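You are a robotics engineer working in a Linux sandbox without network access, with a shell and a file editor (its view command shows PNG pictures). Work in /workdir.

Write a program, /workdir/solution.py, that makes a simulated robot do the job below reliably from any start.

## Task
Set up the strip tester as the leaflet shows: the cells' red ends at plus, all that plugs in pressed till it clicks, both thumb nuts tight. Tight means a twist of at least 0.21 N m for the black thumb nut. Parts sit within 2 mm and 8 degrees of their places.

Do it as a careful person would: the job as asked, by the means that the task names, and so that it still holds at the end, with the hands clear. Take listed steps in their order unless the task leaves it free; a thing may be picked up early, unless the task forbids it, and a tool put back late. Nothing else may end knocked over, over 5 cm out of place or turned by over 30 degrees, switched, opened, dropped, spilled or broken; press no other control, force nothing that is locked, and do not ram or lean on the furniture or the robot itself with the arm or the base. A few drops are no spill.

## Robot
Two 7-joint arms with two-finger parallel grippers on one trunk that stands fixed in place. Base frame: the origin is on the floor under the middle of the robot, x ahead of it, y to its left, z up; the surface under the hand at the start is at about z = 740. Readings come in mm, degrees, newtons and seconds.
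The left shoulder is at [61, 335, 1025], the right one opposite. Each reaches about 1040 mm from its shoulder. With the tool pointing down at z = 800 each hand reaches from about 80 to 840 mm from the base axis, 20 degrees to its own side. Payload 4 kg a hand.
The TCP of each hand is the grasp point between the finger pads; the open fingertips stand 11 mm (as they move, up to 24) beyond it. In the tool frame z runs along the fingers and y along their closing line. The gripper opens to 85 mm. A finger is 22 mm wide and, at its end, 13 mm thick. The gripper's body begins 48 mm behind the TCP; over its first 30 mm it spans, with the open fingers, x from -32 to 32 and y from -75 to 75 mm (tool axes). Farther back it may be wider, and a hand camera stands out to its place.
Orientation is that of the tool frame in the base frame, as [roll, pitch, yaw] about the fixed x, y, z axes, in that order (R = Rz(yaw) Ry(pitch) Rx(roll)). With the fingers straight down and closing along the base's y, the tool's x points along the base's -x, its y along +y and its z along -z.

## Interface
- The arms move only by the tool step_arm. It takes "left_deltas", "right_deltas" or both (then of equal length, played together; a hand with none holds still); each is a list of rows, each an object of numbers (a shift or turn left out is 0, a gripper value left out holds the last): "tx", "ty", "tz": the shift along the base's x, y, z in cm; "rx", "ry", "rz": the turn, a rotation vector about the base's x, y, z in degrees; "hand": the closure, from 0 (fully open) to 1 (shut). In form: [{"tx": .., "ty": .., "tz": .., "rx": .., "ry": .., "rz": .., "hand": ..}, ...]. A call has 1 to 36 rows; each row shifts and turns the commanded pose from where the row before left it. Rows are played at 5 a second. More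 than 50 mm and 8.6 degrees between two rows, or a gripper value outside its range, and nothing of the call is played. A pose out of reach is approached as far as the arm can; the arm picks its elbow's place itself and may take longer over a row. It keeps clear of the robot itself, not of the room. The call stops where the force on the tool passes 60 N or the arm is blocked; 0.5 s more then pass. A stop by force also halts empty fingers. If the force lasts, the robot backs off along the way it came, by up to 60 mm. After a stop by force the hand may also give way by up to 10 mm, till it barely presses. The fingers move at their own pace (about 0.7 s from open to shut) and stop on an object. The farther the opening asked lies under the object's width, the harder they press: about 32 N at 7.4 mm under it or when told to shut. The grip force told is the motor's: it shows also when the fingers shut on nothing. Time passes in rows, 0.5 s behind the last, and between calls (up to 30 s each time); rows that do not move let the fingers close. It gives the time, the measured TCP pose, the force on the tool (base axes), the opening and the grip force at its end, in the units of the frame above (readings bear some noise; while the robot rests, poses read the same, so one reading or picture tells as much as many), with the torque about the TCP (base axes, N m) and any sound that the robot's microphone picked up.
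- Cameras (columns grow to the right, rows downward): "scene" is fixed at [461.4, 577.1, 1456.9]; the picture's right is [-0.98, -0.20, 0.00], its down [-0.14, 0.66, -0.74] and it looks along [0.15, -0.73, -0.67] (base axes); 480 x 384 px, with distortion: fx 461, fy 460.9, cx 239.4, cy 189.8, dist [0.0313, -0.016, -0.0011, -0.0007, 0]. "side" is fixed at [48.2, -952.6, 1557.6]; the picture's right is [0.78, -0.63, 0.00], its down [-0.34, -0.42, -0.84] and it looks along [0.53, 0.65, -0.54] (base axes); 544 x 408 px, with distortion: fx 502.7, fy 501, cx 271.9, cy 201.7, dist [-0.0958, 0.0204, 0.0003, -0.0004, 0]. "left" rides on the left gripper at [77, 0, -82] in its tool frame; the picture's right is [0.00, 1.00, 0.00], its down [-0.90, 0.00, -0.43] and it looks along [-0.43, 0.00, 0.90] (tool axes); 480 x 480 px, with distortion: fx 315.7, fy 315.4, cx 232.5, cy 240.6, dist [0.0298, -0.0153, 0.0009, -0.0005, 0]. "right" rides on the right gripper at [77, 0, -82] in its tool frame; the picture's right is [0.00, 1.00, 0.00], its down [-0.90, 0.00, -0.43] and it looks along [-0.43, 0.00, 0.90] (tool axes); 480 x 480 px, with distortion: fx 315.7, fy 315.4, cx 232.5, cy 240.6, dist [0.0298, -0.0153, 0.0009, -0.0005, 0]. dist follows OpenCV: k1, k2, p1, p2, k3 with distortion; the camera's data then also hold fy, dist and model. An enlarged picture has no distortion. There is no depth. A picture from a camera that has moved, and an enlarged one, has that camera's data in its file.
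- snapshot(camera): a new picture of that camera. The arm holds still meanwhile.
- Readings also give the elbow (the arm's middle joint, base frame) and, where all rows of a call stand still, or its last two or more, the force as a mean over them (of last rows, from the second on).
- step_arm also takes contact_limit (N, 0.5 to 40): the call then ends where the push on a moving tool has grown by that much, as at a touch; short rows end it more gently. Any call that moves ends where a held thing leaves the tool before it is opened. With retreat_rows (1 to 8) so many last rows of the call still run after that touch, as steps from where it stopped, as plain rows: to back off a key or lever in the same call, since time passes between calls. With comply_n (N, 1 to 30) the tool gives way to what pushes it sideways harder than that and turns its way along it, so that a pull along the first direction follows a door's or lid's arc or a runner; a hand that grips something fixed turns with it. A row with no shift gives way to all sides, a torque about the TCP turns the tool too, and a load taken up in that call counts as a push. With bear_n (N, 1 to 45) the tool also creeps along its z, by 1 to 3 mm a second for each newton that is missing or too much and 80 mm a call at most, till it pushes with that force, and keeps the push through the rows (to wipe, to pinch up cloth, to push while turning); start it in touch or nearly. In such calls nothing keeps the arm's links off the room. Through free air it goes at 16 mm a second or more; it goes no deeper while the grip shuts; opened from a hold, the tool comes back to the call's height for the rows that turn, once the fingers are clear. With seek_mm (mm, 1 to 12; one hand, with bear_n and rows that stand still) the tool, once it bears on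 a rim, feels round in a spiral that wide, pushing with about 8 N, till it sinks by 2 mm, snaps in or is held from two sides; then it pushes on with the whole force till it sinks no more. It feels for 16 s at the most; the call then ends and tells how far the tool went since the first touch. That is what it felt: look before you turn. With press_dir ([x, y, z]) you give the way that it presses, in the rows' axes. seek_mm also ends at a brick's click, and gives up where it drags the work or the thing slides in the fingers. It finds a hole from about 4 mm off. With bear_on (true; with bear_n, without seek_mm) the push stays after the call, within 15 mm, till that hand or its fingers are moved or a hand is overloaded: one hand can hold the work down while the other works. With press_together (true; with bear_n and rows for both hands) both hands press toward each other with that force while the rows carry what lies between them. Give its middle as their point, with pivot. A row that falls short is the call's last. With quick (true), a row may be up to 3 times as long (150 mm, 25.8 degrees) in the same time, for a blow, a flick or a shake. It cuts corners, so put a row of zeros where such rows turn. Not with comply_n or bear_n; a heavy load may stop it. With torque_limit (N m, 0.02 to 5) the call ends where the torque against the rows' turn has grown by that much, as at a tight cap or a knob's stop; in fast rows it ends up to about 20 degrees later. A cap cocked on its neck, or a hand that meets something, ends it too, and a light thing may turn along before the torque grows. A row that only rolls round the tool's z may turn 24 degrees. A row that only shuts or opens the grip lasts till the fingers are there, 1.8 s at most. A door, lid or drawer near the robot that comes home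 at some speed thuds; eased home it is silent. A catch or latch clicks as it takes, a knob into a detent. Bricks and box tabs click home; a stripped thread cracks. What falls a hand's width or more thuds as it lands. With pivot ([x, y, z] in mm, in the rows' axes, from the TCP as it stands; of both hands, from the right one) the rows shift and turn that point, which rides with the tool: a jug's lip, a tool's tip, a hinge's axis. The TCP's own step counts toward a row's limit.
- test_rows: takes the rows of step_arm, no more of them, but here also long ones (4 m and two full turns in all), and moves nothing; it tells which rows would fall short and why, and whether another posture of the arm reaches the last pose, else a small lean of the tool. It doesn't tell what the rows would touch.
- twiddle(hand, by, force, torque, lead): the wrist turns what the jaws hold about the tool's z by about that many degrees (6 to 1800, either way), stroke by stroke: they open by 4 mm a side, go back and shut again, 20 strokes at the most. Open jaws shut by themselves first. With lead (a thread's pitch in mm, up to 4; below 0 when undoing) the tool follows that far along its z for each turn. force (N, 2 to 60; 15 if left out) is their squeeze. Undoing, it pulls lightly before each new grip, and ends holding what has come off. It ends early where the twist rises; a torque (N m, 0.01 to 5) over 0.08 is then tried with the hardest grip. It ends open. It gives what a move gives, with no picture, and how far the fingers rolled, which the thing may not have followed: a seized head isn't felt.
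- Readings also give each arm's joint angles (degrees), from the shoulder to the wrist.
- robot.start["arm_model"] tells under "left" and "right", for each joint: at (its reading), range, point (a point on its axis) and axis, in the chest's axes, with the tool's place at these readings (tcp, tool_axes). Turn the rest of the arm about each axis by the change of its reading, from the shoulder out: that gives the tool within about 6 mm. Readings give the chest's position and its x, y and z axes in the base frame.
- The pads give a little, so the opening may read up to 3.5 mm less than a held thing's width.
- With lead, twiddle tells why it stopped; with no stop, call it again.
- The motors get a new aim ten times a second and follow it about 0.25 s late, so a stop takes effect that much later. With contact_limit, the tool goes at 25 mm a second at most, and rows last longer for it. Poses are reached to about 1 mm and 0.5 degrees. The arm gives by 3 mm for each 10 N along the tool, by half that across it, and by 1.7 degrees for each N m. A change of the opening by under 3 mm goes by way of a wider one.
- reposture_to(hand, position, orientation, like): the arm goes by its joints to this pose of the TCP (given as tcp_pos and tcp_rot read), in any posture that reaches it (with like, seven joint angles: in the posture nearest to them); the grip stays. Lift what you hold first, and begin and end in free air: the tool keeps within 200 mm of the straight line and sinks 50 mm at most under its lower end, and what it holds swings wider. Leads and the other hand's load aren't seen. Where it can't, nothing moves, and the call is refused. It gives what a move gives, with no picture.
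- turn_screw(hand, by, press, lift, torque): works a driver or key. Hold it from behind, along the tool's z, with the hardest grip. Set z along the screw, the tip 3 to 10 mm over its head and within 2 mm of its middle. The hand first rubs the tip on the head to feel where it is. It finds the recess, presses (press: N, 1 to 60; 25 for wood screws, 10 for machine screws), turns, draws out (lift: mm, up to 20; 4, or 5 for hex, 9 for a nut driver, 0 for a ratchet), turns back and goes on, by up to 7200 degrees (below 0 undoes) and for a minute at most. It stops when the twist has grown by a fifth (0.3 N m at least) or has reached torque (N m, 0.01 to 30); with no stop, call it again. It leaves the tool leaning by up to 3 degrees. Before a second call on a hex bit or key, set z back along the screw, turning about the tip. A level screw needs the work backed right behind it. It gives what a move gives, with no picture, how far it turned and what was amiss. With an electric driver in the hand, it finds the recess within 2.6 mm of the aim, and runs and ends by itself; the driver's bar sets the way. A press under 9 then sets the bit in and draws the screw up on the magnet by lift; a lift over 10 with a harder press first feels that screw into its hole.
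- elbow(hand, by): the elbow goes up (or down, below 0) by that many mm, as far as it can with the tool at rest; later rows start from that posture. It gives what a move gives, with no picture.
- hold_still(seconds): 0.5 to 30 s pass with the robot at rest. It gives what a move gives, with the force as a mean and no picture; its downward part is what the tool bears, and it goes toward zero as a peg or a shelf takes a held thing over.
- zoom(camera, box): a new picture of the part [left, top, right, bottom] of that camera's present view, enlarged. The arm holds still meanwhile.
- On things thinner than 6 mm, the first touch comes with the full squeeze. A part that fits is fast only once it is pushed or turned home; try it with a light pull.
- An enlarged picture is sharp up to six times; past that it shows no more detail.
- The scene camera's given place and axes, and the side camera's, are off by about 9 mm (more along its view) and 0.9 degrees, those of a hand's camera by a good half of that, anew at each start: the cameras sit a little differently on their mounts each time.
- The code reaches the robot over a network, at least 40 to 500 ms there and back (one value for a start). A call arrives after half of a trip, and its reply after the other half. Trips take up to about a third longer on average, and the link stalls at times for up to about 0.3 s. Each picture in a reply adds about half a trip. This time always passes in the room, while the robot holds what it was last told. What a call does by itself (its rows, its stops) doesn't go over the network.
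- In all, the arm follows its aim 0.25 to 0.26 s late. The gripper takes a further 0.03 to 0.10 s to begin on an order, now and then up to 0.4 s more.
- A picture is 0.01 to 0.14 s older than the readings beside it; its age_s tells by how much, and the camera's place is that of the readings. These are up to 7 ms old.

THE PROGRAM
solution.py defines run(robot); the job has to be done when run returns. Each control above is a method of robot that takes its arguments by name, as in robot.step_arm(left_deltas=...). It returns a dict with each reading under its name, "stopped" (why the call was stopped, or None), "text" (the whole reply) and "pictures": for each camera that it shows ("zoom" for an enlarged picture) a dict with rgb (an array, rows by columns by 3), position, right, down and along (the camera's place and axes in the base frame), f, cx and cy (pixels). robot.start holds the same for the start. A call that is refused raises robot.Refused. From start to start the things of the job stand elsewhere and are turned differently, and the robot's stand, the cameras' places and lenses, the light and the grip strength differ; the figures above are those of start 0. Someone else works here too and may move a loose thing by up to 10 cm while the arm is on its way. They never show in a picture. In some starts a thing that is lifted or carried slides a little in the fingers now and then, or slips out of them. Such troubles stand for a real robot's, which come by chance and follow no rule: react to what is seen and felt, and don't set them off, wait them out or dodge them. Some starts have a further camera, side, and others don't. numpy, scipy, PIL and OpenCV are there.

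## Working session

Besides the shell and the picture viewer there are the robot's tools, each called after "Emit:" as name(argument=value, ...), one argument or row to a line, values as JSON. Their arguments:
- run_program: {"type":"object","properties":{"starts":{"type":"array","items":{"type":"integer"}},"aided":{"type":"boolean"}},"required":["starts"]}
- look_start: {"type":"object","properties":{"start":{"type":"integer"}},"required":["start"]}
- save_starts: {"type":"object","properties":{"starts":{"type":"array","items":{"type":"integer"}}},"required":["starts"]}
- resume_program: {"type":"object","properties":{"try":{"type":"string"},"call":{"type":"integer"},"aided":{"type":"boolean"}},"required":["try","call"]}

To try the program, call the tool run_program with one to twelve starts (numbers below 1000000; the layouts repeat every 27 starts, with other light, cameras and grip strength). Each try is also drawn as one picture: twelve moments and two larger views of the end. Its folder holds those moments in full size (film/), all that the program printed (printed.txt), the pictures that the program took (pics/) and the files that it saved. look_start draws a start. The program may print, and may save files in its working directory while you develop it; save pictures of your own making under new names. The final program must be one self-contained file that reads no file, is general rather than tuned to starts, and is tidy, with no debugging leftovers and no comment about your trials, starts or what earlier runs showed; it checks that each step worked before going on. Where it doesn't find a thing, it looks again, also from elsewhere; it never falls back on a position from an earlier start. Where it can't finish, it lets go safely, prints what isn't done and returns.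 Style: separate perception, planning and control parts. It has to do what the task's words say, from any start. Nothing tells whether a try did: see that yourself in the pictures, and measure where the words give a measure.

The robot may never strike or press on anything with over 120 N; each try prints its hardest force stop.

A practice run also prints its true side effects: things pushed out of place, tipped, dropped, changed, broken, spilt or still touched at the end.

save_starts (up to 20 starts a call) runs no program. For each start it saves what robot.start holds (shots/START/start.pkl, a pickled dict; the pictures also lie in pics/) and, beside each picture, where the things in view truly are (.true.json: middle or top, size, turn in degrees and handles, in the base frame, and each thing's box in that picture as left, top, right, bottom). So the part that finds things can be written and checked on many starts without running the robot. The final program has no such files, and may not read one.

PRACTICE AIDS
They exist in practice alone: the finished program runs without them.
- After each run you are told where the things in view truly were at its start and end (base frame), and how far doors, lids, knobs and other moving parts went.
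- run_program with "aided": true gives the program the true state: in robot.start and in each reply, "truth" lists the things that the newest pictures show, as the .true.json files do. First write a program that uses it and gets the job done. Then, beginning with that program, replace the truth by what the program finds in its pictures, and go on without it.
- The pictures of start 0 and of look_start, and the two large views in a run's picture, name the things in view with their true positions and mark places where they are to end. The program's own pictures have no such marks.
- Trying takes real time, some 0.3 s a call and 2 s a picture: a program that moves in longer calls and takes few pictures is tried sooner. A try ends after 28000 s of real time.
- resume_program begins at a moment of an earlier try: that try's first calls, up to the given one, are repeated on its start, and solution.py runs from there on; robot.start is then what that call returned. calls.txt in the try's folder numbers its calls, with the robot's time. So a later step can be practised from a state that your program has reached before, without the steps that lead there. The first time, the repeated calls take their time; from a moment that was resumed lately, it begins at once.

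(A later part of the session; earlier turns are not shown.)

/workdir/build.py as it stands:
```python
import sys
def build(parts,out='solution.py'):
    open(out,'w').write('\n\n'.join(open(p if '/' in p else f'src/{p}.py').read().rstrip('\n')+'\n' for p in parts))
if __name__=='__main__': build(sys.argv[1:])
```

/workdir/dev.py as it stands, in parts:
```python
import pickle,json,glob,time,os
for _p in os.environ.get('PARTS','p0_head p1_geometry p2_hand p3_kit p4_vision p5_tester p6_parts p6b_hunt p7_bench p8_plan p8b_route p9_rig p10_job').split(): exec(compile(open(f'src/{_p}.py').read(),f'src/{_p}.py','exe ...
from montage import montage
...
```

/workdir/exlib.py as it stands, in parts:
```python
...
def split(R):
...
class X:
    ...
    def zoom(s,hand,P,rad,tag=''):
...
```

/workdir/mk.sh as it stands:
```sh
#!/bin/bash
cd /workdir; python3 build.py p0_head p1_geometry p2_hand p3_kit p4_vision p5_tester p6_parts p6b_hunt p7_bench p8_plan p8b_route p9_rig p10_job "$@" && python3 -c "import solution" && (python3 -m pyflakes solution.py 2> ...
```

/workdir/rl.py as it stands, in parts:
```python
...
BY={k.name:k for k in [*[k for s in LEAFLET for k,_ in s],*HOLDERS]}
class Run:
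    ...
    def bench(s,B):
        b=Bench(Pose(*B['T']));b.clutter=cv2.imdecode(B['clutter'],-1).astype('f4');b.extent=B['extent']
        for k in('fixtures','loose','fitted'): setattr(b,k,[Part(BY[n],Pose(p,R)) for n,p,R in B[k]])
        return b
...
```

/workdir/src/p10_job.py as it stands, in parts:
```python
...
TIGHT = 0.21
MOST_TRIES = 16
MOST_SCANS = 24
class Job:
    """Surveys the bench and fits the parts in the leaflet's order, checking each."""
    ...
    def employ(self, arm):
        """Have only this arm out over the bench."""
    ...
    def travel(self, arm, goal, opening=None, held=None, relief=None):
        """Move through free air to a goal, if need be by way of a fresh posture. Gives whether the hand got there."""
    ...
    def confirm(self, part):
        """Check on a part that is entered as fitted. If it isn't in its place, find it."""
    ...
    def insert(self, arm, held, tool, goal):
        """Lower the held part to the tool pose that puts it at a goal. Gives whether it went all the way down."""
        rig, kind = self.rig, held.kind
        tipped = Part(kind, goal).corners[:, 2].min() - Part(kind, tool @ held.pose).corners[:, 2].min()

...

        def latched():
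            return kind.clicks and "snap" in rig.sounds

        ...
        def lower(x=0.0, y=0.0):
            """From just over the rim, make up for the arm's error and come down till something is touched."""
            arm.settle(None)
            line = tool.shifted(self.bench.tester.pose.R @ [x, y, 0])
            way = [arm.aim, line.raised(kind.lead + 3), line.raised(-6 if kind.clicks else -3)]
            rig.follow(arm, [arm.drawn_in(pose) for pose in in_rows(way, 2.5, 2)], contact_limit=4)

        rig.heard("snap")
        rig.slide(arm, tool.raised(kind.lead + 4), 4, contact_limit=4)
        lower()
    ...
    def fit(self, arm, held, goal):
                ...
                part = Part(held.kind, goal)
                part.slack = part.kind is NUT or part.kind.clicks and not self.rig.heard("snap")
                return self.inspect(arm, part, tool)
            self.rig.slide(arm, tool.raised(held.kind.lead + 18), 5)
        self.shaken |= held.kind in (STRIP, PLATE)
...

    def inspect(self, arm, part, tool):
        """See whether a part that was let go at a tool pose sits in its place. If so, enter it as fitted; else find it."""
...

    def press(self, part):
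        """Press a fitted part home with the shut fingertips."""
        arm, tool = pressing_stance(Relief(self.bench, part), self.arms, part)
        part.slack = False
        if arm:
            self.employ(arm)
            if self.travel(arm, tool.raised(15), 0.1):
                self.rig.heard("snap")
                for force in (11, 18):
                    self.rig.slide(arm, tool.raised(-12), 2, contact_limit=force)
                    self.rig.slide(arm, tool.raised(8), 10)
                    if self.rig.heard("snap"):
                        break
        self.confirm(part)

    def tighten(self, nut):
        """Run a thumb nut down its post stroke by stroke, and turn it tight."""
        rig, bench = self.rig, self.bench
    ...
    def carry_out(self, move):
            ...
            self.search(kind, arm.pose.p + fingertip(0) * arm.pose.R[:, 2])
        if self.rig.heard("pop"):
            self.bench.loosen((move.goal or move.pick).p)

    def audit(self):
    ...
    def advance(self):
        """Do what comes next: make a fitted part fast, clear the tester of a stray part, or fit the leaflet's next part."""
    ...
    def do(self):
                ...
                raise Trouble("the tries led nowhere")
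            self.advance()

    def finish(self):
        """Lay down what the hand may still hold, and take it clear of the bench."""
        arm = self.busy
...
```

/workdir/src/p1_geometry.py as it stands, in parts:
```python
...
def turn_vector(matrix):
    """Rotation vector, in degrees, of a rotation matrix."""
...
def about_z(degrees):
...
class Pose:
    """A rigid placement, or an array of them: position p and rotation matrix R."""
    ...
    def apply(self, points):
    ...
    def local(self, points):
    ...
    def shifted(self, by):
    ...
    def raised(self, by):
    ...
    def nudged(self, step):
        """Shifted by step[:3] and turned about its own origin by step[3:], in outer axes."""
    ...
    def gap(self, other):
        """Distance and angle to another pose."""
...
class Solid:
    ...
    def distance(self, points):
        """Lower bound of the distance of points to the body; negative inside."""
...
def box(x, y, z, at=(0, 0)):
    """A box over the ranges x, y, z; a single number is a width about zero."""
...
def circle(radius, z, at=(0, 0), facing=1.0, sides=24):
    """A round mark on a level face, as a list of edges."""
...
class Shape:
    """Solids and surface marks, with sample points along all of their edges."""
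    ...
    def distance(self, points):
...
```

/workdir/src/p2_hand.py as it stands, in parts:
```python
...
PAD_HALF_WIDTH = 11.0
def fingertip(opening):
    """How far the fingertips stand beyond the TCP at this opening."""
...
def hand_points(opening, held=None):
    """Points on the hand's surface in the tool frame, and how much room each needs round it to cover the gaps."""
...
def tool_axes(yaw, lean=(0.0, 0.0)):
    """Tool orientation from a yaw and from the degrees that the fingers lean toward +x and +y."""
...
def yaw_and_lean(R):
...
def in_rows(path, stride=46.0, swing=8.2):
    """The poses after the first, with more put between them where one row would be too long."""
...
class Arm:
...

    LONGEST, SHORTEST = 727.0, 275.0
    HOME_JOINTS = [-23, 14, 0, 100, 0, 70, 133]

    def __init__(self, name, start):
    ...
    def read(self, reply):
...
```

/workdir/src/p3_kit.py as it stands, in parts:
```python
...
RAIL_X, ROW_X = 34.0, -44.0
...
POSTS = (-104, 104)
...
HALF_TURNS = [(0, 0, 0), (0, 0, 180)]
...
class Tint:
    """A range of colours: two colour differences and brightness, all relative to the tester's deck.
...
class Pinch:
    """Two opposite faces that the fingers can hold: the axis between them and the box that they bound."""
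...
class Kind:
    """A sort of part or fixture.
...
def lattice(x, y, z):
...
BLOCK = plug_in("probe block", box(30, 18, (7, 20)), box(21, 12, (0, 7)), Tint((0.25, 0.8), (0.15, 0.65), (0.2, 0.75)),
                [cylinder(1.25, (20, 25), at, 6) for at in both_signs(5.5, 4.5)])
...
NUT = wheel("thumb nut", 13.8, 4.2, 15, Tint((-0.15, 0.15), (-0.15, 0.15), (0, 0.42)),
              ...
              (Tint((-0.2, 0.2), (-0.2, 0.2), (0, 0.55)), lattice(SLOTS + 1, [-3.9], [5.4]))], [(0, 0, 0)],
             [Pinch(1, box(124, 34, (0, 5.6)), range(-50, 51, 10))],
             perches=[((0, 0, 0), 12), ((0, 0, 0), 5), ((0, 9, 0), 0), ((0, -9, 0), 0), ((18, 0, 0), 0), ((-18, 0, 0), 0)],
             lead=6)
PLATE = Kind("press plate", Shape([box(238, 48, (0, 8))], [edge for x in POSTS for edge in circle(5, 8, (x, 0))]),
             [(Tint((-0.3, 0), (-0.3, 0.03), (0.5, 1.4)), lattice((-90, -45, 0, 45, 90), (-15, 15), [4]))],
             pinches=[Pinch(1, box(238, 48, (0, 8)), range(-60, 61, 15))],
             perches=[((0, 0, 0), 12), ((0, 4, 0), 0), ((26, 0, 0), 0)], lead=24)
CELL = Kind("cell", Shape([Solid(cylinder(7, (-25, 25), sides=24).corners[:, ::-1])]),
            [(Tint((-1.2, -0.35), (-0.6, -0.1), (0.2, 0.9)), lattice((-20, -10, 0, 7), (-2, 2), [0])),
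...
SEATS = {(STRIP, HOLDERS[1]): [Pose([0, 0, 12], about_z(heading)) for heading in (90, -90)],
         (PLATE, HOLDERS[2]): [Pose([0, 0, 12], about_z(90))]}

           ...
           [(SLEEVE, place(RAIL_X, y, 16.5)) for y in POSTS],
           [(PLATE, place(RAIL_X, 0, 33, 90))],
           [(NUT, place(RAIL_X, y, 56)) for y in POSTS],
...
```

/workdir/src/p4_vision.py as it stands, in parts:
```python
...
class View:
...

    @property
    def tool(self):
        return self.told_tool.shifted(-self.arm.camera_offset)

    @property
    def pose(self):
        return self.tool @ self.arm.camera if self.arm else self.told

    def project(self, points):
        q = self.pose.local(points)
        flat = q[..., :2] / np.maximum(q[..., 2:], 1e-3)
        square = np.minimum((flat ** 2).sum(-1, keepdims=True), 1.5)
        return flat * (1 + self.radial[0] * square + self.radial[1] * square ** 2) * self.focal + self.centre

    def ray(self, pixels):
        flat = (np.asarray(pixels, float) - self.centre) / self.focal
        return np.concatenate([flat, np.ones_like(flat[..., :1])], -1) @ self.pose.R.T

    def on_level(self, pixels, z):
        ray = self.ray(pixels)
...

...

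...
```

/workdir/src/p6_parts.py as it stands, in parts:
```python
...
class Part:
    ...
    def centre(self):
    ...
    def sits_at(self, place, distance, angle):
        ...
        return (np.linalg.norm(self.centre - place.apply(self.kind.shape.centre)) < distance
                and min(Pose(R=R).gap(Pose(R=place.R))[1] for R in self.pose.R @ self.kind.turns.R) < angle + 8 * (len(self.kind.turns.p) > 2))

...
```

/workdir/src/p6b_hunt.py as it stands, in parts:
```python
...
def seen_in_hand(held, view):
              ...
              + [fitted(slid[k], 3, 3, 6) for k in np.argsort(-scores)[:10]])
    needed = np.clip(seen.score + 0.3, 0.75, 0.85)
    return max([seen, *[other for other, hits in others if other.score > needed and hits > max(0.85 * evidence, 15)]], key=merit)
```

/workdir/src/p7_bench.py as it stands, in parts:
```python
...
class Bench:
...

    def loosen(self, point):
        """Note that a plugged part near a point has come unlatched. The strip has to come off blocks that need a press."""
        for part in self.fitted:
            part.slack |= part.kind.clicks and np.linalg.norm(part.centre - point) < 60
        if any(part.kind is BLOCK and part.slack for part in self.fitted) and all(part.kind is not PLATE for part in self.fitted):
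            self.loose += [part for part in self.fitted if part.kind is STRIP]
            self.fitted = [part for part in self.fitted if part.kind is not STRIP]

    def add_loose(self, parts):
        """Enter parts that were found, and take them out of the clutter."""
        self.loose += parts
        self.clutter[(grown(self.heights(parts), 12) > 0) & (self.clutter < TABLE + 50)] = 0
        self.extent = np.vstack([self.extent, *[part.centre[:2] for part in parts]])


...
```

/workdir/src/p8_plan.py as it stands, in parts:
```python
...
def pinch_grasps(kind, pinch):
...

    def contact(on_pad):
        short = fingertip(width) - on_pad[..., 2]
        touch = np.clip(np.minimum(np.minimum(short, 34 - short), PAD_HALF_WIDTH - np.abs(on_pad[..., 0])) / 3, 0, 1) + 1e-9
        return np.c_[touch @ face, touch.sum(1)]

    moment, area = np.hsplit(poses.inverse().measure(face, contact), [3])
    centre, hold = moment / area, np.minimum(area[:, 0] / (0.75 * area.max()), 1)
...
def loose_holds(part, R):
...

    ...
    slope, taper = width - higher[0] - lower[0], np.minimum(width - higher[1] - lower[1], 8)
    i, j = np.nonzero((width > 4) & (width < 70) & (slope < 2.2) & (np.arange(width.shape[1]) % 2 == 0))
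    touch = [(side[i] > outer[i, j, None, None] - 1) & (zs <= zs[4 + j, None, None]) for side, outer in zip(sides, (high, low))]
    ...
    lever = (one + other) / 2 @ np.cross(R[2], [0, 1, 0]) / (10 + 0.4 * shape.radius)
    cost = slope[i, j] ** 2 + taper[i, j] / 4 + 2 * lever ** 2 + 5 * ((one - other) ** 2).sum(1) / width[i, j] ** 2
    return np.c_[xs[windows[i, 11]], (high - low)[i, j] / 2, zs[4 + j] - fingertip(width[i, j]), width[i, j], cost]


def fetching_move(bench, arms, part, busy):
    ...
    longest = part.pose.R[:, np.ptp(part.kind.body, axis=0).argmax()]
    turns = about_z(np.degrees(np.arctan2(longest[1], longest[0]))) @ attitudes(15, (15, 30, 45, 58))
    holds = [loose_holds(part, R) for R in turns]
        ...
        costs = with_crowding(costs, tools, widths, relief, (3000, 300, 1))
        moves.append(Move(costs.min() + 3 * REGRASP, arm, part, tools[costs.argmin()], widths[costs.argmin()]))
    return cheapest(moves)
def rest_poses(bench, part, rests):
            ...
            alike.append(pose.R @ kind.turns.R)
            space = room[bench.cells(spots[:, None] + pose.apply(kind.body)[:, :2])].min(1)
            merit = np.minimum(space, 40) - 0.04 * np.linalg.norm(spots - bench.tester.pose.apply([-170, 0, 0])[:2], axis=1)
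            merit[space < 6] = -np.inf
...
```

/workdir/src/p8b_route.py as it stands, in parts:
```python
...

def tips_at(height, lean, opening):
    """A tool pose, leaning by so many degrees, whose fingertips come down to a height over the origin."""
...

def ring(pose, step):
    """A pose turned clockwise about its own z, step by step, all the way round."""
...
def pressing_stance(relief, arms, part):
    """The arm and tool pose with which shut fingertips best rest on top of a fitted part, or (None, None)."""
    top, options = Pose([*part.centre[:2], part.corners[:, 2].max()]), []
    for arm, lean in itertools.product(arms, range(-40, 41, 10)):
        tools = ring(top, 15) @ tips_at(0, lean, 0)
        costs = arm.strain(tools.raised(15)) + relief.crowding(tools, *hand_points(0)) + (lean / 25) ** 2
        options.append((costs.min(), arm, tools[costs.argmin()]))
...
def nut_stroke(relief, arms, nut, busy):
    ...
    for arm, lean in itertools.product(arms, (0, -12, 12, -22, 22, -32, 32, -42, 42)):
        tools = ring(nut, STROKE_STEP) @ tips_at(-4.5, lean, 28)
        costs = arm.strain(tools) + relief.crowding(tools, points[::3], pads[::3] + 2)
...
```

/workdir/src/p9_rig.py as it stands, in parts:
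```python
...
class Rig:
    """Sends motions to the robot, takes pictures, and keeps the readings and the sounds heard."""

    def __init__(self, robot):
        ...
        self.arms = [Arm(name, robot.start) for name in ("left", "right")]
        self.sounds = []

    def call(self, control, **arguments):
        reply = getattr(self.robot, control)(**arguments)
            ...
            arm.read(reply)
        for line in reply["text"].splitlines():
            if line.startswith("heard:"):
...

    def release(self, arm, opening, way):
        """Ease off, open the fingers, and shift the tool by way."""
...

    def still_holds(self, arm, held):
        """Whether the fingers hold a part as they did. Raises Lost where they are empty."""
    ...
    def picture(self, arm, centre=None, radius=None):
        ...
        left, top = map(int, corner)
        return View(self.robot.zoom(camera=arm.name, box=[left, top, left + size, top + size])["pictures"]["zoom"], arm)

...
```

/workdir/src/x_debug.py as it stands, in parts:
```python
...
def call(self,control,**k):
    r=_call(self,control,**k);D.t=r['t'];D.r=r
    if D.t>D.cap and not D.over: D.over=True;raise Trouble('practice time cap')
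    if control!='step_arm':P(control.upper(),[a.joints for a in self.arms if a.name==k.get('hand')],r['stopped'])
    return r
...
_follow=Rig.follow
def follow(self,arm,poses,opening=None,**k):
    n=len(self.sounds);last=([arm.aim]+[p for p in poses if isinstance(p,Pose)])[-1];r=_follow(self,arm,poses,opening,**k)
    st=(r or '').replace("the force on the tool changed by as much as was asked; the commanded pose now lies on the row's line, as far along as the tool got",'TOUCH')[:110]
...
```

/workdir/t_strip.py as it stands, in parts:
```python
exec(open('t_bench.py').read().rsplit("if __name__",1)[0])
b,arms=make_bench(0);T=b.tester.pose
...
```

```bash
cd /workdir && cat sub.py && cat > e1.py <<'E'
exec(open('sub.py').read())
cut('p2_hand','    @property\n    def give(self):','    @property\n    def swivel','''    @property
    def loaded(self):
        return np.linalg.norm(self.force) > 2.5

    @property
    def give(self):
        """How far the force on the tool has pushed it from where it is told to be."""
        return self.COMPLIANCE * self.force * self.loaded

    def settle(self, aim):
        """Update where the tool is told to be, from the last row's pose if the rows ran to their end."""
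        felt = self.pose.shifted(-self.give)
        doubt = 1 + np.linalg.norm(self.give) / 5
        if aim is None or aim.gap(felt)[0] > 3 * doubt or aim.gap(felt)[1] > 1.5 * doubt:
            self.aim = felt
        else:
            self.aim = aim if self.loaded else aim.nudged(0.4 * np.r_[felt.p - aim.p, turn_vector(felt.R @ aim.R.T)])

''')
sub('p2_hand','''    LONGEST, SHORTEST = 727.0, 275.0
''','''    LONGEST, SHORTEST = 727.0, 275.0
    COMPLIANCE = 0.65
''')
sub('p9_rig','''    """Sends motions to the robot, takes pictures, and keeps the readings and the sounds heard."""
''','''    """Sends motions to the robot, takes pictures, and keeps the readings.

    latches counts the snaps heard, less the pops; pop is where the lower hand was at the last pop.
    """
''','''        self.sounds = []

''','''        self.latches, self.pop = 0, None

''')
cut('p9_rig','        for line in reply["text"]','    def follow(','''        sounds = [sound.strip() for line in reply["text"].splitlines() if line.startswith("heard:") for sound in line[6:].split(",")]
        self.latches += sounds.count("snap") - sounds.count("pop")
        if "pop" in sounds:
            self.pop = min((arm.pose.p for arm in self.arms), key=lambda place: place[2])
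        return reply

''')
cut('p9_rig','    def release(','    def still_holds','''    def relax(self, arm):
        """Give way to the force on the tool till it is slight, so that the hand doesn't spring aside when it comes free."""
        for _ in range(5):
            if arm.loaded:
                self.follow(arm, [arm.aim.shifted(0.8 * arm.give)])

    def release(self, arm, opening, way):
        """Ease off, open the fingers, and shift the tool by way."""
        self.relax(arm)
        self.follow(arm, [opening, *map(arm.drawn_in, in_rows([arm.aim, arm.aim.shifted(way)], 10))])

''')
sub('p9_rig','''        return View(self.robot.zoom(camera=arm.name, box=[left, top, left + size, top + size])["pictures"]["zoom"], arm)''',
'''        return View(self.robot.zoom(camera=arm.name, box=[left, top, left + size, top + size])["pictures"]["zoom"], arm)''')
sub('p10_job','MOST_TRIES = 16','MOST_TRIES = 30',
'''        rig, kind = self.rig, held.kind
        tipped''','''        rig, kind, latches = self.rig, held.kind, self.rig.latches
        tipped''',
'''kind.clicks and "snap" in rig.sounds''','''kind.clicks and rig.latches > latches''',
'''            arm.settle(None)
            line =''','''            rig.relax(arm)
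            arm.settle(None)
            line =''',
'''in_rows(way, 2.5, 2)], contact_limit=4)

        rig.heard("snap")
''','''in_rows(way, 2.5, 2)], contact_limit=7 if kind is SLEEVE else 4)

''',
'''                part.slack = part.kind is NUT or part.kind.clicks and not self.rig.heard("snap")
                return self.inspect(arm, part, tool)
''','''                part.slack = part.kind.clicks or part.kind is NUT
                return self.inspect(arm, part, tool)
            self.rig.relax(arm)
''',
'''        if self.rig.heard("pop"):
            self.bench.loosen((move.goal or move.pick).p)
''','''
    def count_latches(self):
        """Set the snaps and pops that were heard against the plugged parts, to know whether any needs a press."""
        plugged = [part for part in self.bench.fitted if part.kind.clicks]
        if self.rig.latches >= len(plugged):
            for part in plugged:
                part.slack = False
        elif self.rig.pop is not None:
            self.bench.loosen(self.rig.pop)
        self.rig.pop = None
''',
'''            self.advance()

''','''            self.advance()
            self.count_latches()

''')
cut('p10_job','    def press(self, part):','    def tighten(','''    def press(self, part):
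        """Press a fitted part with the shut fingertips, till it snaps home or has borne a firm push."""
        rig, latches = self.rig, self.rig.latches
        arm, tool = pressing_stance(Relief(self.bench, part), self.arms, part)
        part.slack = False
        if arm:
            self.employ(arm)
        if arm and self.travel(arm, tool.raised(15), 0.1):
            for force in (11, 18):
                if rig.latches <= latches:
                    rig.slide(arm, tool.raised(7), 4)
                    rig.slide(arm, tool.raised(-force), 2, contact_limit=force)
                    rig.relax(arm)
                    rig.slide(arm, arm.aim.raised(12), 3)
        self.confirm(part)

''')
cut('p7_bench','    def loosen(','    def add_loose','''    def loosen(self, point):
        """Note that some plugged part has come unlatched, most likely one near a point.

        What covers the blocks has to come off for them to be pressed, which is no longer done once a nut is on.
        """
        closed = any(part.kind is NUT for part in self.fitted)
        self.fitted.sort(key=lambda part: np.linalg.norm(part.centre - point))
        for part in self.fitted:
            part.slack |= part.kind.clicks and not (closed and part.kind is BLOCK)
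        if not closed:
            self.loose += [part for kind in (PLATE, STRIP) for part in self.fitted if part.kind is kind]
            self.fitted = [part for part in self.fitted if part.kind not in (PLATE, STRIP)]

''')
cut('p8b_route','def tips_at(','def ring(','''def tips_at(height, lean, opening, overhang):
    """A tool pose, leaning by so many degrees, whose fingertips' lowest edge is at a height and overhangs the origin."""
    R, side = tool_axes(0, (lean, 0)), 1 if lean >= 0 else -1
    return Pose([-side * overhang, 0, height] - R @ [side * PAD_HALF_WIDTH, 0, fingertip(opening)], R)


''')
sub('p8b_route','''    """The arm and tool pose with which shut fingertips best rest on top of a fitted part, or (None, None)."""
''','''    """The arm and tool pose with which shut fingertips best rest on top of a fitted part, or (None, None).

    On a block their edge stays outside the pins, between which it would wedge.
    """
''','''ring(top, 15) @ tips_at(0, lean, 0)''','''ring(top, 15) @ tips_at(0, lean, 0, 10 if part.kind is BLOCK else 11 - abs(lean) / 4)''',
'''tips_at(-4.5, lean, 28)''','''tips_at(-4.5, lean, 28, 11 - abs(lean) / 4)''')
sub('p3_kit','''PLATE = Kind("press plate", Shape([box(238, 48, (0, 8))], [edge for x in POSTS for edge in circle(5, 8, (x, 0))]),
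             [(Tint((-0.3, 0), (-0.3, 0.03), (0.5, 1.4)), lattice((-90, -45, 0, 45, 90), (-15, 15), [4]))],
             pinches=[Pinch(1, box(238, 48, (0, 8)), range(-60, 61, 15))],
''','''PLATE = Kind("press plate",
             Shape([box(238, 48, 8)], [edge for x in POSTS for face in (1, -1) for edge in circle(5, 4 * face, (x, 0), face)]),
             [(Tint((-0.3, 0), (-0.3, 0.03), (0.5, 1.4)), lattice((-90, -45, 0, 45, 90), (-15, 15), [0]))],
             HALF_TURNS + [(180, 0, 0), (0, 180, 0)], [Pinch(1, box(238, 48, 8), range(-60, 61, 15))],
''','''[Pose([0, 0, 12], about_z(90))]}''','''[Pose([0, 0, 16], about_z(90))]}''','place(RAIL_X, 0, 33, 90)','place(RAIL_X, 0, 37, 90)',
'''range(-50, 51, 10))]''','''[-57, *range(-50, 51, 10), 57])]''')
sub('p6_parts','len(self.kind.turns.p) > 2','len(self.kind.turns.p) > 4')
sub('p6b_hunt','''    needed = np.clip(seen.score + 0.3, 0.75, 0.85)
    return max([seen, *[other for other, hits in others if other.score > needed and hits > max(0.85 * evidence, 15)]], key=merit)''',
'''    needed = np.clip(seen.score + 0.3, 0.75, 0.85)
    jaws = lattice(range(-11, 12, 2), (1 - held.width / 2, 0, held.width / 2 - 1), fingertip(held.width) - np.arange(0, 34, 2))
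    return max([seen, *[other for other, hits in others if other.score > needed and hits > max(0.85 * evidence, 15)
                        and shape.distance(other.pose.local(jaws)).min() < 1]], key=merit)''')
sub('p8_plan','''    def contact(on_pad):
        short = fingertip(width) - on_pad[..., 2]
        touch = np.clip(np.minimum(np.minimum(short, 34 - short), PAD_HALF_WIDTH - np.abs(on_pad[..., 0])) / 3, 0, 1) + 1e-9
''','''    def contact(on_pad):
        """The moment and area of the touch. A round side must lie well within the pads, or it is squeezed out."""
        short = fingertip(width) - on_pad[..., 2]
        within = np.minimum(np.minimum(short, 34 - short), PAD_HALF_WIDTH - np.abs(on_pad[..., 0]))
        touch = np.clip((within - 1.5 * (min(length, height) < 1)) / 3, 0, 1) + 1e-9
''',
'''    cost = slope[i, j] ** 2 + taper[i, j] / 4 + 2 * lever ** 2 + 5 * ((one - other) ** 2).sum(1) / width[i, j] ** 2
''','''    brink = sum(np.maximum(4.5 - zs[4 + j] + spot[:, 2], 0) ** 2 + np.maximum(np.abs(spot[:, 0] - xs[windows[i, 11]]) - 4, 0) ** 2 / 2
                for spot in (one, other))
    cost = slope[i, j] ** 2 + taper[i, j] / 4 + 2 * lever ** 2 + 5 * ((one - other) ** 2).sum(1) / width[i, j] ** 2 + brink
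''',
'''            space = room[bench.cells(spots[:, None] + pose.apply(kind.body)[:, :2])].min(1)
''','''            tops = Part(kind, pose).tops
            footprint = np.vstack([pose.apply(kind.body), tops[(tops[:, 2] > 0) & (tops[:, :2] % 8 == 0).all(1)]])
            space = room[bench.cells(spots[:, None] + footprint[:, :2])].min(1)
''')
sub('x_debug','''    r=_call(self,control,**k);D.t=r['t'];D.r=r
''','''    r=_call(self,control,**k);D.t=r['t'];D.r=r
    self.sounds=getattr(self,'sounds',[])+[s.strip() for l in r['text'].splitlines() if l.startswith('heard:') for s in l[6:].split(',')]
''','n=len(self.sounds);','n=len(getattr(self,"sounds",[]));')
E
python3 e1.py; grep -n "heard\|sounds" src/p*; ./mk.sh x_debug; cat dev.py | head
```

```text
def sub(f,*pairs):
    s=open(f).read()
    for a,b in zip(pairs[::2],pairs[1::2]):
        assert s.count(a)==1,(f,a,s.count(a))
        s=s.replace(a,b)
    open(f,'w').write(s)
def cut(f,a,b,new):
    s=open(f).read();i=s.index(a);j=s.index(b,i) if b else len(s)
    open(f,'w').write(s[:i]+new+s[j:])
src/p10_job.py:261:            return kind.clicks and "snap" in rig.sounds
src/p10_job.py:273:        rig.heard("snap")
src/p10_job.py:333:                part.slack = part.kind is NUT or part.kind.clicks and not self.rig.heard("snap")
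src/p10_job.py:357:                self.rig.heard("snap")
src/p10_job.py:361:                    if self.rig.heard("snap"):
src/p10_job.py:419:        if self.rig.heard("pop"):
src/p9_rig.py:18:    """Sends motions to the robot, takes pictures, and keeps the readings and the sounds heard."""
src/p9_rig.py:23:        self.sounds = []
src/p9_rig.py:30:            if line.startswith("heard:"):
src/p9_rig.py:31:                self.sounds += [sound.strip() for sound in line[6:].split(",")]
src/p9_rig.py:34:    def heard(self, sound):
src/p9_rig.py:36:        came = sound in self.sounds
src/p9_rig.py:37:        self.sounds = [other for other in self.sounds if other != sound]
import pickle,json,glob,time,os
for _p in os.environ.get('PARTS','p0_head p1_geometry p2_hand p3_kit p4_vision p5_tester p6_parts p6b_hunt p7_bench p8_plan p8b_route p9_rig p10_job').split(): exec(compile(open(f'src/{_p}.py').read(),f'src/{_p}.py','exec'))
from montage import montage
np.set_printoptions(suppress=True,precision=2,linewidth=170)
TESTERS={int(k):v for k,v in json.load(open('tester.json')).items()}
def load_survey(d):
    s=int(d.split('start')[-1].strip('/'))%27;st=pickle.load(open(f'shots/{s}/start.pkl','rb'));arms={n:Arm(n,st) for n in('left','right')}
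    L=pickle.load(open(d+'/log.pkl','rb'));V=[]
    for l in L:
        v=View(l['pic'],arms[l['hand']]);v.tag=l['tag'];v.l=l;v.opening=l.get('w',85);v.reading=Pose(l['p'],l['R']);V.append(v)Traceback (most recent call last):
  File "/workdir/e1.py", line 2, in <module>
    cut('p2_hand','    @property\n    def give(self):','    @property\n    def swivel','''    @property
    ~~~^^^^^^^^^^^^^^^^^^^^^^^^^^^^^^^^^^^^^^^^^^^^^^^^^^^^^^^^^^^^^^^^^^^^^^^^^^^^^^^^^^^^^^^^^^^^^^^^
        def loaded(self):
        ^^^^^^^^^^^^^^^^^
    ...<15 lines>...
    
    
    ''')
    ^^^^
  File "<string>", line 8, in cut
FileNotFoundError: [Errno 2] No such file or directory: 'p2_hand'
```

```bash
cd /workdir && export OMP_NUM_THREADS=1 OPENBLAS_NUM_THREADS=1; sed -i "s|^def sub(f,\*pairs):|def _p(f): return f if '/' in f or '.' in f else f'src/{f}.py'\ndef sub(f,*pairs):\n    f=_p(f)|; s|^def cut(f,a,b,new):|def cut(f,a,b,new):\n    f=_p(f)|" sub.py && python3 e1.py; grep -n "heard\|sounds" src/p*; ./mk.sh x_debug; ls cal | head -100 | tr '\n' ' '; cat src/x_pop.py; python3 - <<'E'
import pickle
print([ (n,p) for n,p,R in pickle.load(open('cal/parts3.pkl','rb')) if 'plate' in n])
E
```

```text
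src/p10_job.py:423:        """Set the snaps and pops that were heard against the plugged parts, to know whether any needs a press."""
src/p9_rig.py:20:    latches counts the snaps heard, less the pops; pop is where the lower hand was at the last pop.
src/p9_rig.py:32:        sounds = [sound.strip() for line in reply["text"].splitlines() if line.startswith("heard:") for sound in line[6:].split(",")]
src/p9_rig.py:33:        self.latches += sounds.count("snap") - sounds.count("pop")
src/p9_rig.py:34:        if "pop" in sounds:
0.pkl 1.pkl 10.pkl 11.pkl 12.pkl 2.pkl 3.pkl 4.pkl 5.pkl 6.pkl 7.pkl 8.pkl 9.pkl cloud0.npy cloud1.npy cloud10.npy cloud11.npy cloud12.npy cloud2.npy cloud3.npy cloud4.npy cloud5.npy cloud6.npy cloud7.npy cloud8.npy cloud9.npy parts0.pkl parts1.pkl parts10.pkl parts11.pkl parts12.pkl parts2.pkl parts3.pkl parts4.pkl parts5.pkl parts6.pkl parts7.pkl parts8.pkl parts9.pkl _adv=Job.advance
def advance(self):
    b,rig=self.bench,self.rig;n=len(b.fitted)
    if n in(3,6) and n not in DONE:
        DONE.append(n);part=sorted(b.fitted,key=lambda p:p.centre[1])[1];arm=self.busy
        tool=Pose(part.centre+[-32,0,0],tool_axes(arm.side*90));tool.p[2]=DECK+14+fingertip(0)
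        self.travel(arm,tool.raised(30),0.1);rig.slide(arm,tool,5,contact_limit=4)
        for lim in(3,6,10,15):
            rig.slide(arm,tool.shifted([22,0,0]),1.5,contact_limit=lim);rig.slide(arm,tool,4)
            if 'pop' in rig.sounds:break
        rig.slide(arm,tool.raised(30),8)
        if rig.heard('pop'):b.loosen(part.centre)
        return
    if n==9 and n not in DONE:
        DONE.append(n);b.loosen(b.tester.pose.apply([RAIL_X,0,26]));return
    return _adv(self)
DONE=[]
Job.advance=advance
[('press plate', array([484.71283876,  99.80553443, 751.48205896])), ('plate holder', array([485.25654048,  99.63713904, 738.70797335]))]
```

```bash
cd /workdir && export OMP_NUM_THREADS=1 OPENBLAS_NUM_THREADS=1; cat > e2.py <<'E'
exec(open('sub.py').read())
sub('p9_rig','''        sounds = [sound.strip() for line in reply["text"]''','''        return self.listen(reply)

    def listen(self, reply):
        sounds = [sound.strip() for line in reply["text"]''',
'''        return View(self.robot.zoom(camera=arm.name, box=[left, top, left + size, top + size])["pictures"]["zoom"], arm)''',
'''        reply = self.listen(self.robot.zoom(camera=arm.name, box=[left, top, left + size, top + size]))
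        return View(reply["pictures"]["zoom"], arm)''')
sub('t_bench.py',"Part(BY[n],Pose(p,R)) for","Part(BY[n],Pose(p,R)@Pose([0,0,4*(n=='press plate')])) for")
sub('rl.py',"[Part(BY[n],Pose(p,R)) for n,p,R in B[k]]","[Part(BY[n],Pose(p,R)@Pose([0,0,4*(n=='press plate' and s.d[5:8]<'027')])) for n,p,R in B[k]]")
E
python3 e2.py; cat > t_rp.py <<'E'
exec(open('rl.py').read())
# t_rp.py START:n,n  replan
for a in sys.argv[1:]:
    d,ns=a.split(':');r=Run(d)
    for n in ns.split(','):
        p=r.L['plans'][int(n)];b=r.bench(p['bench']);k=BY[p['kind']];t=time.time()
        parts=b.strays[:1] or [x for x in b.loose if x.kind is k]
        m=best_move(b,list(r.arms.values()),parts,[Pose(*g)@Pose([0,0,4*(k is PLATE and r.d[5:8]<'027')]) for g in p['goals']],None,not b.strays)
        y,l=yaw_and_lean(m.pick.R);tip=m.pick.apply([0,0,fingertip(m.width)])
        print(d,n,k.name,m.part.centre,f'cost {m.cost:.1f}',m.arm.name,'tip',tip,'y',round(y),l.round(),'w',m.width,'in tool',m.pick.local(m.part.centre)-[0,0,fingertip(m.width)],m.goal and m.goal.p,m.fitting,f'{time.time()-t:.0f}s')
E
grep -A1 "plan#" runs/026_start285/log.txt | grep -B1 "TAKE.*cell" | grep -o "plan#[0-9]*" | tr '\n' ' '; grep -A1 "plan#" runs/025_start218/log.txt | grep -B1 "TAKE.*strip" | grep -o "plan#[0-9]*" | tr '\n' ' '
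```

```text
plan#14 plan#15 plan#16 plan#17 plan#18 plan#19 plan#20 plan#21 plan#22 plan#23 plan#24 plan#25 plan#8 plan#9 plan#10 
```

```bash
cd /workdir && export OMP_NUM_THREADS=1 OPENBLAS_NUM_THREADS=1; (python3 t_rp.py 285:15,18,19,20,22 > /tmp/a.txt 2>&1 &) ; python3 t_rp.py 288:13 218:8,9; sleep 45; cat /tmp/a.txt
```

```text
288 13 sample strip [514.19  14.73 744.81] cost 33.8 left tip [515.13 -34.01 751.39] y 90 [-4. 31.] w 34.0 in tool [-38.24   0.    30.94] [484.86  34.73 752.  ] False 26s
218 8 sample strip [ 615.67 -151.2   744.97] cost 32.4 right tip [ 614.03 -202.67  741.57] y 88 [0. 0.] w 34.0 in tool [-51.49   0.38  -3.4 ] None False 21s
218 9 sample strip [505.15 -83.45 742.7 ] cost 12.1 right tip [505.15 -83.45 742.16] y -78 [-0. -0.] w 34.0 in tool [ 0.   -0.   -0.54] [ 584.32 -115.07  752.  ] False 8s
285 15 cell [574.71 -49.49 746.64] cost 25.7 right tip [575.11 -44.83 749.49] y 84 [ 3. 30.] w 52.0 in tool [ 5.47 -0.06  0.13] None False 20s
285 18 cell [627.38 186.3  748.39] cost 13.1 left tip [625.14 178.55 745.57] y 70 [11. -5.] w 14.0 in tool [-8.    0.   -3.01] [510. 130. 747.] False 7s
285 19 cell [636.71 184.37 747.  ] cost 23.0 left tip [631.83 185.45 744.  ] y 168 [0. 0.] w 50.0 in tool [ 5. -0. -3.] None False 17s
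285 20 cell [642.53 161.23 747.  ] cost 22.2 left tip [637.53 161.24 746.  ] y 180 [0. 0.] w 50.0 in tool [ 5. -0. -1.] None False 18s
285 22 cell [639.67 166.51 747.  ] cost 19.8 left tip [634.67 166.51 746.  ] y 180 [0. 0.] w 50.0 in tool [ 5. -0. -1.] None False 18s
```

```bash
cd /workdir && export OMP_NUM_THREADS=1 OPENBLAS_NUM_THREADS=1; cat > e2.py <<'E'
exec(open('sub.py').read())
cut('p8_plan','    brink = sum(','    cost = slope','''    # The middle of each touch should lie well within the pad, most of all where the face goes on beyond the fingertip.
    brink = sum(np.maximum(np.where(mask[np.arange(len(j)), :, 4 + j].any(1), 5, 1.8) - zs[4 + j] + spot[:, 2], 0) ** 2
                + np.maximum(np.abs(spot[:, 0] - xs[windows[i, 11]]) - 4, 0) ** 2 / 2 for mask, spot in zip(touch, (one, other)))
''')
sub('p8_plan','attitudes(15, (15, 30, 45, 58))','attitudes(15, (6, 15, 30, 45, 58))',
'''(slope < 2.2) & (np.arange(width.shape[1]) % 2 == 0))''','''(slope < 2.2) & (np.arange(width.shape[1]) % 2 * (zs[4:] > zs[0] + 14) == 0))''')
E
python3 e2.py; (python3 t_rp.py 285:15,19,20,22 > /tmp/a.txt 2>&1 &) ; python3 t_rp.py 288:13 218:8; sleep 45; cat /tmp/a.txt
```

```text
288 13 sample strip [514.19  14.73 744.81] cost 33.8 left tip [515.13 -34.01 751.39] y 90 [-4. 31.] w 34.0 in tool [-38.24   0.    30.94] [484.86  34.73 752.  ] False 31s
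218 8 sample strip [ 615.67 -151.2   744.97] cost 23.5 right tip [ 614.03 -202.67  741.57] y 88 [0. 0.] w 34.0 in tool [-51.49   0.38  -3.4 ] None False 29s
285 15 cell [574.71 -49.49 746.64] cost 26.6 right tip [574.47 -48.31 744.29] y -81 [-2.  5.] w 54.0 in tool [-0.96 -0.02 -2.46] None False 24s
285 19 cell [636.71 184.37 747.  ] cost 20.7 left tip [633.84 184.21 743.66] y -177 [ 6. -1.] w 52.0 in tool [ 3.19  0.05 -3.03] None False 24s
285 20 cell [642.53 161.23 747.  ] cost 20.8 left tip [637.91 161.23 743.46] y 180 [ 6. -0.] w 50.0 in tool [ 4.96 -0.   -3.04] None False 24s
285 22 cell [639.67 166.51 747.  ] cost 18.6 left tip [635.05 166.51 743.46] y 180 [ 6. -0.] w 50.0 in tool [ 4.96 -0.   -3.04] None False 24s
```

```bash
cd /workdir && export OMP_NUM_THREADS=1 OPENBLAS_NUM_THREADS=1; cat > t_x.py <<'E'
exec(open('rl.py').read())
r=Run('288');p=r.L['plans'][13];b=r.bench(p['bench']);part=[x for x in b.loose if x.kind is STRIP][0];arms=list(r.arms.values())
for f in b.fixtures: print(f.kind.name,f.pose.p,f.pose.heading,f.pose.tilt)
print(part.pose.p,part.pose.R,part.corners)
m=fetching_move(b,arms,part,None);print(m.cost,m.pick.apply([0,0,fingertip(m.width)]),yaw_and_lean(m.pick.R),m.width)
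rel=Relief(b,part)
g=grasps_of(STRIP);c,t=stances(arms[0],STRIP,part.pose,g,rel)
for k in np.argsort(c+g.costs)[:6]: print(round(c[k],1),round(g.costs[k],1),t[k].apply([0,0,fingertip(34)]),yaw_and_lean(t.R[k]))
for lean in(0,3,6,11):
  for y in(-40,-44,-48):
    o=[]
    for z in(741.5,742.5,743.5,744.5,745.5,746.5):
        R=tool_axes(92,(-lean,0));T=Pose(np.array([516,y,z])-R@[0,0,fingertip(34)],R)
        o.append(rel.crowding(T[None],*hand_points(40,34))[0])
    print(lean,y,np.array(o))
E
python3 t_x.py
```

```text
cell holder [ 475.27 -105.34  740.  ] -0.03039850382534277 0.0
plate holder [485.44 250.21 739.07] 0.16097811374358803 9.239835678493337
strip holder [484.86  34.73 740.  ] 0.31776268085443565 0.0
[513.66  14.72 742.16] [[ 0.03  0.98  0.19]
 [-1.    0.03  0.  ]
 [-0.   -0.19  0.98]] [[495.84  76.68 749.4 ]
 [496.15  76.69 750.97]
 [529.17  77.72 742.77]
 [529.49  77.72 744.34]
 [499.63 -48.26 749.  ]
 [499.94 -48.25 750.57]
 [532.96 -47.23 742.38]
 [533.27 -47.22 743.94]
 [498.06  76.26 745.08]
 [498.8   76.28 748.81]
 [525.51  77.11 739.63]
 [526.25  77.12 743.35]
 [501.81 -47.68 744.69]
 [502.56 -47.67 748.42]
 [529.26 -46.83 739.23]
 [530.01 -46.82 742.96]]
34.01673402654176 [516.48 -48.73 741.98] (np.float64(91.73625439019776), array([0., 0.])) 34.0
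19.9 3.5 [515.13 -34.01 751.39] (np.float64(89.54169784230321), array([-3.73, 31.25]))
20.3 3.5 [515.13 -34.01 751.39] (np.float64(-90.45830215769679), array([-3.73, 31.25]))
21.7 3.0 [515.01 -32.9  749.39] (np.float64(89.50870364477964), array([-3.86, 31.43]))
21.5 3.2 [515.18 -25.39 750.9 ] (np.float64(89.32834755643168), array([-4.58, 32.43]))
21.9 3.2 [515.18 -25.39 750.9 ] (np.float64(-90.67165244356832), array([-4.58, 32.43]))
22.2 3.0 [515.01 -32.9  749.39] (np.float64(-90.49129635522037), array([-3.86, 31.43]))
0 -40 [64.58 63.66 63.26  6.48  3.31  1.78]
0 -44 [62.99 62.12 61.76  6.3   3.19  0.79]
0 -48 [13.7  12.87  6.31  6.14  3.09  0.74]
3 -40 [603.36  66.61  13.61  12.9    6.29   1.81]
3 -44 [601.8   65.07  13.38  12.74   6.14   1.25]
3 -48 [552.48  15.8   13.21  12.63   6.07   1.19]
6 -40 [602.95 601.06 450.43  23.54  19.49  12.65]
6 -44 [601.68 567.09 450.26  23.4   19.35  12.51]
6 -48 [552.55 552.49 435.72  13.51  12.74  12.45]
11 -40 [601.44 601.15 601.08 600.85 600.78  63.34]
11 -44 [567.3  567.18 567.14 567.06 567.04  29.63]
11 -48 [562.38 559.05 552.51 552.46 552.45  15.1 ]
```

```bash
cd /workdir && export OMP_NUM_THREADS=1 OPENBLAS_NUM_THREADS=1; python3 - <<'E'
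exec(open('sub.py').read())
sub('p8_plan','costs.min() + 3 * REGRASP, arm','costs.min() + 2 * REGRASP, arm')
E
(timeout 500 python3 t_plan.py 0 3 9 > /tmp/a.txt 2>&1 &) ; timeout 500 python3 t_plan.py 11 4 6; sleep 20; cat /tmp/a.txt
```

```text
layout 11 [725. -90.]: bloR3.8/20°w30 bloR3.8/20°w30 bloR3.3/10°w30 bloR3.0/10°w30 bloR3.2/10°w30 bloR*8.8/10°w18 bloR2.3/10°w30 stoR1.7/20°w48 FETCH end stop 32.1 stoL3.3/30°w48 strR4.2/11°w34 sleR1.0/20°w18 sleR2.7/20°w18 plaR2.0/20°w48 nutR0.7/10°w28 nutR1.1/20°w28 celR1.9/5°w14 celR4.6/7°w14 fusR0.6/0°w24 relR0.3/0°w28 lamR1.0/0°w20 lamR1.0/0°w20 87 s
layout 4 [625.  10.]: bloL1.4/0°w30 bloL1.4/0°w30 bloL1.5/0°w30 bloL1.4/0°w30 bloL1.6/0°w30 bloL2.7/0°w30 stoL0.6/10°w48 stoL0.6/0°w48 strL1.1/0°w34 sleR0.9/10°w18 sleL1.6/10°w18 plaL1.1/3°w48 nutR1.0/0°w28 nutR1.1/10°w28 celR2.4/5°w14 celR3.3/7°w14 fusR0.8/0°w24 relR0.3/0°w28 lamR1.6/0°w20 lamR0.9/0°w20 55 s
layout 6 [ 475. -140.]: bloR1.4/0°w30 bloR1.6/0°w30 bloR1.9/10°w30 bloR2.0/10°w30 bloR3.7/20°w30 bloR3.5/20°w30 stoR0.4/0°w48 stoR0.5/10°w48 strR2.3/10°w34 sleR0.3/10°w18 sleR0.9/20°w18 plaR1.1/4°w48 nutR0.5/0°w28 nutR0.7/0°w28 celR7.6/7°w14 celR8.7/4°w14 fusR5.0/0°w12 relR0.3/0°w28 lamR1.0/0°w20 lamR1.6/10°w20 50 s
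layout 0 [775. -90.]: bloL5.4/30°w18 [put14 q2.0 tip6 lean41]bloR19.1/40°w30 [put13 q2.0 tip6 lean41]bloR17.6/40°w30 [put13 q2.0 tip6 lean31]bloR16.1/30°w30 [put16 q1.6 tip7 lean22]bloR18.3/20°w30 [put0 q0.1 tip0 lean0]bloL*20.3/0°w18 [put12 q2.2 tip6 lean31]bloR15.1/30°w30 [put0 q0.0 tip0 lean20]stoL*17.5/20°w19 [put10 q0.1 tip6 lean31]stoR11.6/30°w48 [put20 q0.7 tip8 lean33]stoR22.1/30°w48 [put0 q0.4 tip0 lean0]strR*24.3/6°w34 [put16 q1.9 tip6 lean41]strR18.6/40°w34 sleR2.3/30°w18 sleL3.5/40°w18 [put15 q0.4 tip7 lean31]plaR16.6/30°w48 nutR0.9/20°w28 nutR1.6/30°w28 celR4.2/10°w14 [put2 q2.3 tip0 lean20]celL10.6/21°w14 fusR1.2/10°w24 relR0.9/10°w28 lamR1.0/0°w20 lamR1.3/0°w20 140 s
layout 3 [625. -40.]: bloL1.4/0°w30 bloL1.4/0°w30 bloL1.6/0°w30 bloR2.0/0°w30 bloR2.7/10°w30 bloL3.5/10°w30 stoL0.5/0°w48 stoL0.7/20°w48 strL1.8/0°w34 sleR0.9/10°w18 sleR0.5/10°w18 plaR0.9/2°w48 nutR0.4/0°w28 nutR0.7/10°w28 celR1.7/0°w14 FETCH cell 11.4 celR1.8/0°w14 fusR0.4/0°w24 relR0.3/0°w28 lamR1.0/0°w20 
```

```bash
cd /workdir && export OMP_NUM_THREADS=1 OPENBLAS_NUM_THREADS=1; cat /tmp/a.txt | tail -1 | cut -c1-400; for d in runs/02[56]_*; do echo -n "$((${d:14}%27)): "; grep -E "TAKE.*<cell" $d/log.txt | sed -E 's/.*<move ([0-9.]+) (.) <cell \[ *([0-9.]+) +(-?[0-9.]+) +([0-9.]+)\].*pick \[ *[0-9.]+ +-?[0-9.]+ +([0-9.]+)\] y-?[0-9]+ l(\[.*\]) w([0-9]+) to.* (fit|STAGE)>/\1\2 z\5 p\6 \7 w\8 \9/' | head -3 | tr '\n' ';' | sed 's/  */ /g'; echo; done
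```

```text
layout 9 [625.  60.]: bloR1.4/0°w30 bloR1.7/0°w30 bloL2.1/0°w30 
1: 5.1L z752.1 p773.5 [-1 -7] w14 fit;4.6L z747.0 p769.6 [ 11 -10] w14 fit;
2: 2.3R z747.0 p768.5 [0 0] w14 fit;3.5R z751.7 p774.1 [-4 10] w14 fit;4.2R z752.0 p775.1 [6 5] w14 fit;
5: 2.3R z751.9 p773.4 [0 0] w14 fit;8.1R z747.3 p769.3 [-5 4] w14 fit;7.9R z747.0 p769.6 [-9 12] w14 fit;
6: 2.7R z751.3 p773.4 [-2 0] w14 fit;3.2R z752.3 p775.1 [-12 3] w14 fit;5.7R z751.0 p773.7 [-14 0] w14 fit;
7: 1.7R z747.0 p768.5 [0 0] w14 fit;2.7R z750.0 p771.0 [-13 -10] w14 fit;
10: 3.0R z751.7 p773.2 [2 0] w14 fit;3.4R z751.5 p773.9 [-4 10] w14 fit;
13: 1.9R z747.0 p768.5 [0 0] w14 fit;2.8R z747.6 p770.0 [ 0 -11] w14 fit;
14: 1.7L z751.6 p773.2 [0 0] w14 fit;1.7L z751.7 p773.2 [-2 0] w14 fit;
16: 1.8R z752.0 p774.1 [5 0] w14 fit;12.1R z747.0 p769.6 [11 10] w14 fit;
17: 2.1L z747.0 p768.5 [0 0] w14 fit;2.6L z747.3 p769.8 [10 3] w14 fit;
24: 2.0R z747.5 p769.0 [-2 -1] w14 fit;15.5R z745.8 p767.7 [ 1 -15] w52 STAGE;2.3R z747.0 p768.5 [0 0] w14 fit;
0: 3.5R z747.0 p768.6 [-9 4] w14 fit;4.2R z749.8 p773.1 [-5 3] w14 fit;
0: 3.6R z747.0 p768.6 [-9 4] w14 fit;4.2R z748.9 p772.2 [-4 2] w14 fit;
3: 2.5R z748.0 p769.9 [-9 0] w14 fit;14.6R z751.4 p774.7 [-12 8] w14 STAGE;1.1R z747.0 p768.5 [0 0] w14 fit;
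4: 2.0R z747.0 p768.5 [0 0] w14 fit;1.3R z747.0 p768.5 [0 0] w14 fit;1.8R z747.4 p769.5 [-5 -3] w14 fit;
8: 2.5R z747.0 p768.5 [0 0] w14 fit;2.3R z750.5 p772.6 [-4 -1] w14 fit;
9: 2.3L z752.2 p773.7 [ -4 -10] w14 fit;2.8R z747.3 p769.3 [-2 7] w14 fit;1.5R z747.0 p768.5 [0 0] w14 fit;
11: 1.5R z747.0 p768.5 [0 0] w14 fit;2.3R z751.7 p773.1 [-6 0] w14 fit;
12: 
15: 1.9L z751.0 p773.2 [0 0] w14 fit;17.6L z746.6 p769.2 [0 0] w52 STAGE;12.4L z747.0 p770.5 [-10 -1] w14 STAGE;
18: 
19: 2.5L z751.7 p773.1 [ 0 -13] w14 fit;1.8L z751.1 p773.2 [2 0] w14 fit;1.9L z751.7 p773.1 [ -1 -13] w14 fit;
20: 
21: 1.5L z747.0 p768.5 [0 0] w14 fit;3.6L z751.9 p774.3 [ 3 -10] w14 fit;
```

```bash
cd /workdir && cat > src/x_press.py <<'E'
_adv=Job.advance
def advance(self):
    b=self.bench
    if len(b.fitted)==8 and not any(p.slack for p in b.fitted):
        self.confirm=lambda part:None
        for part in sorted(b.fitted,key=lambda p:p.centre[1]):
            if part.kind is BLOCK:
                self.press(part);P('latches',self.rig.latches)
                if self.rig.latches<6:self.press(part);P('latches',self.rig.latches)
        raise Trouble(f'press test over, latches {self.rig.latches}')
    return _adv(self)
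Job.advance=advance
E
./mk.sh x_debug x_press
```

```text
(no output)
```

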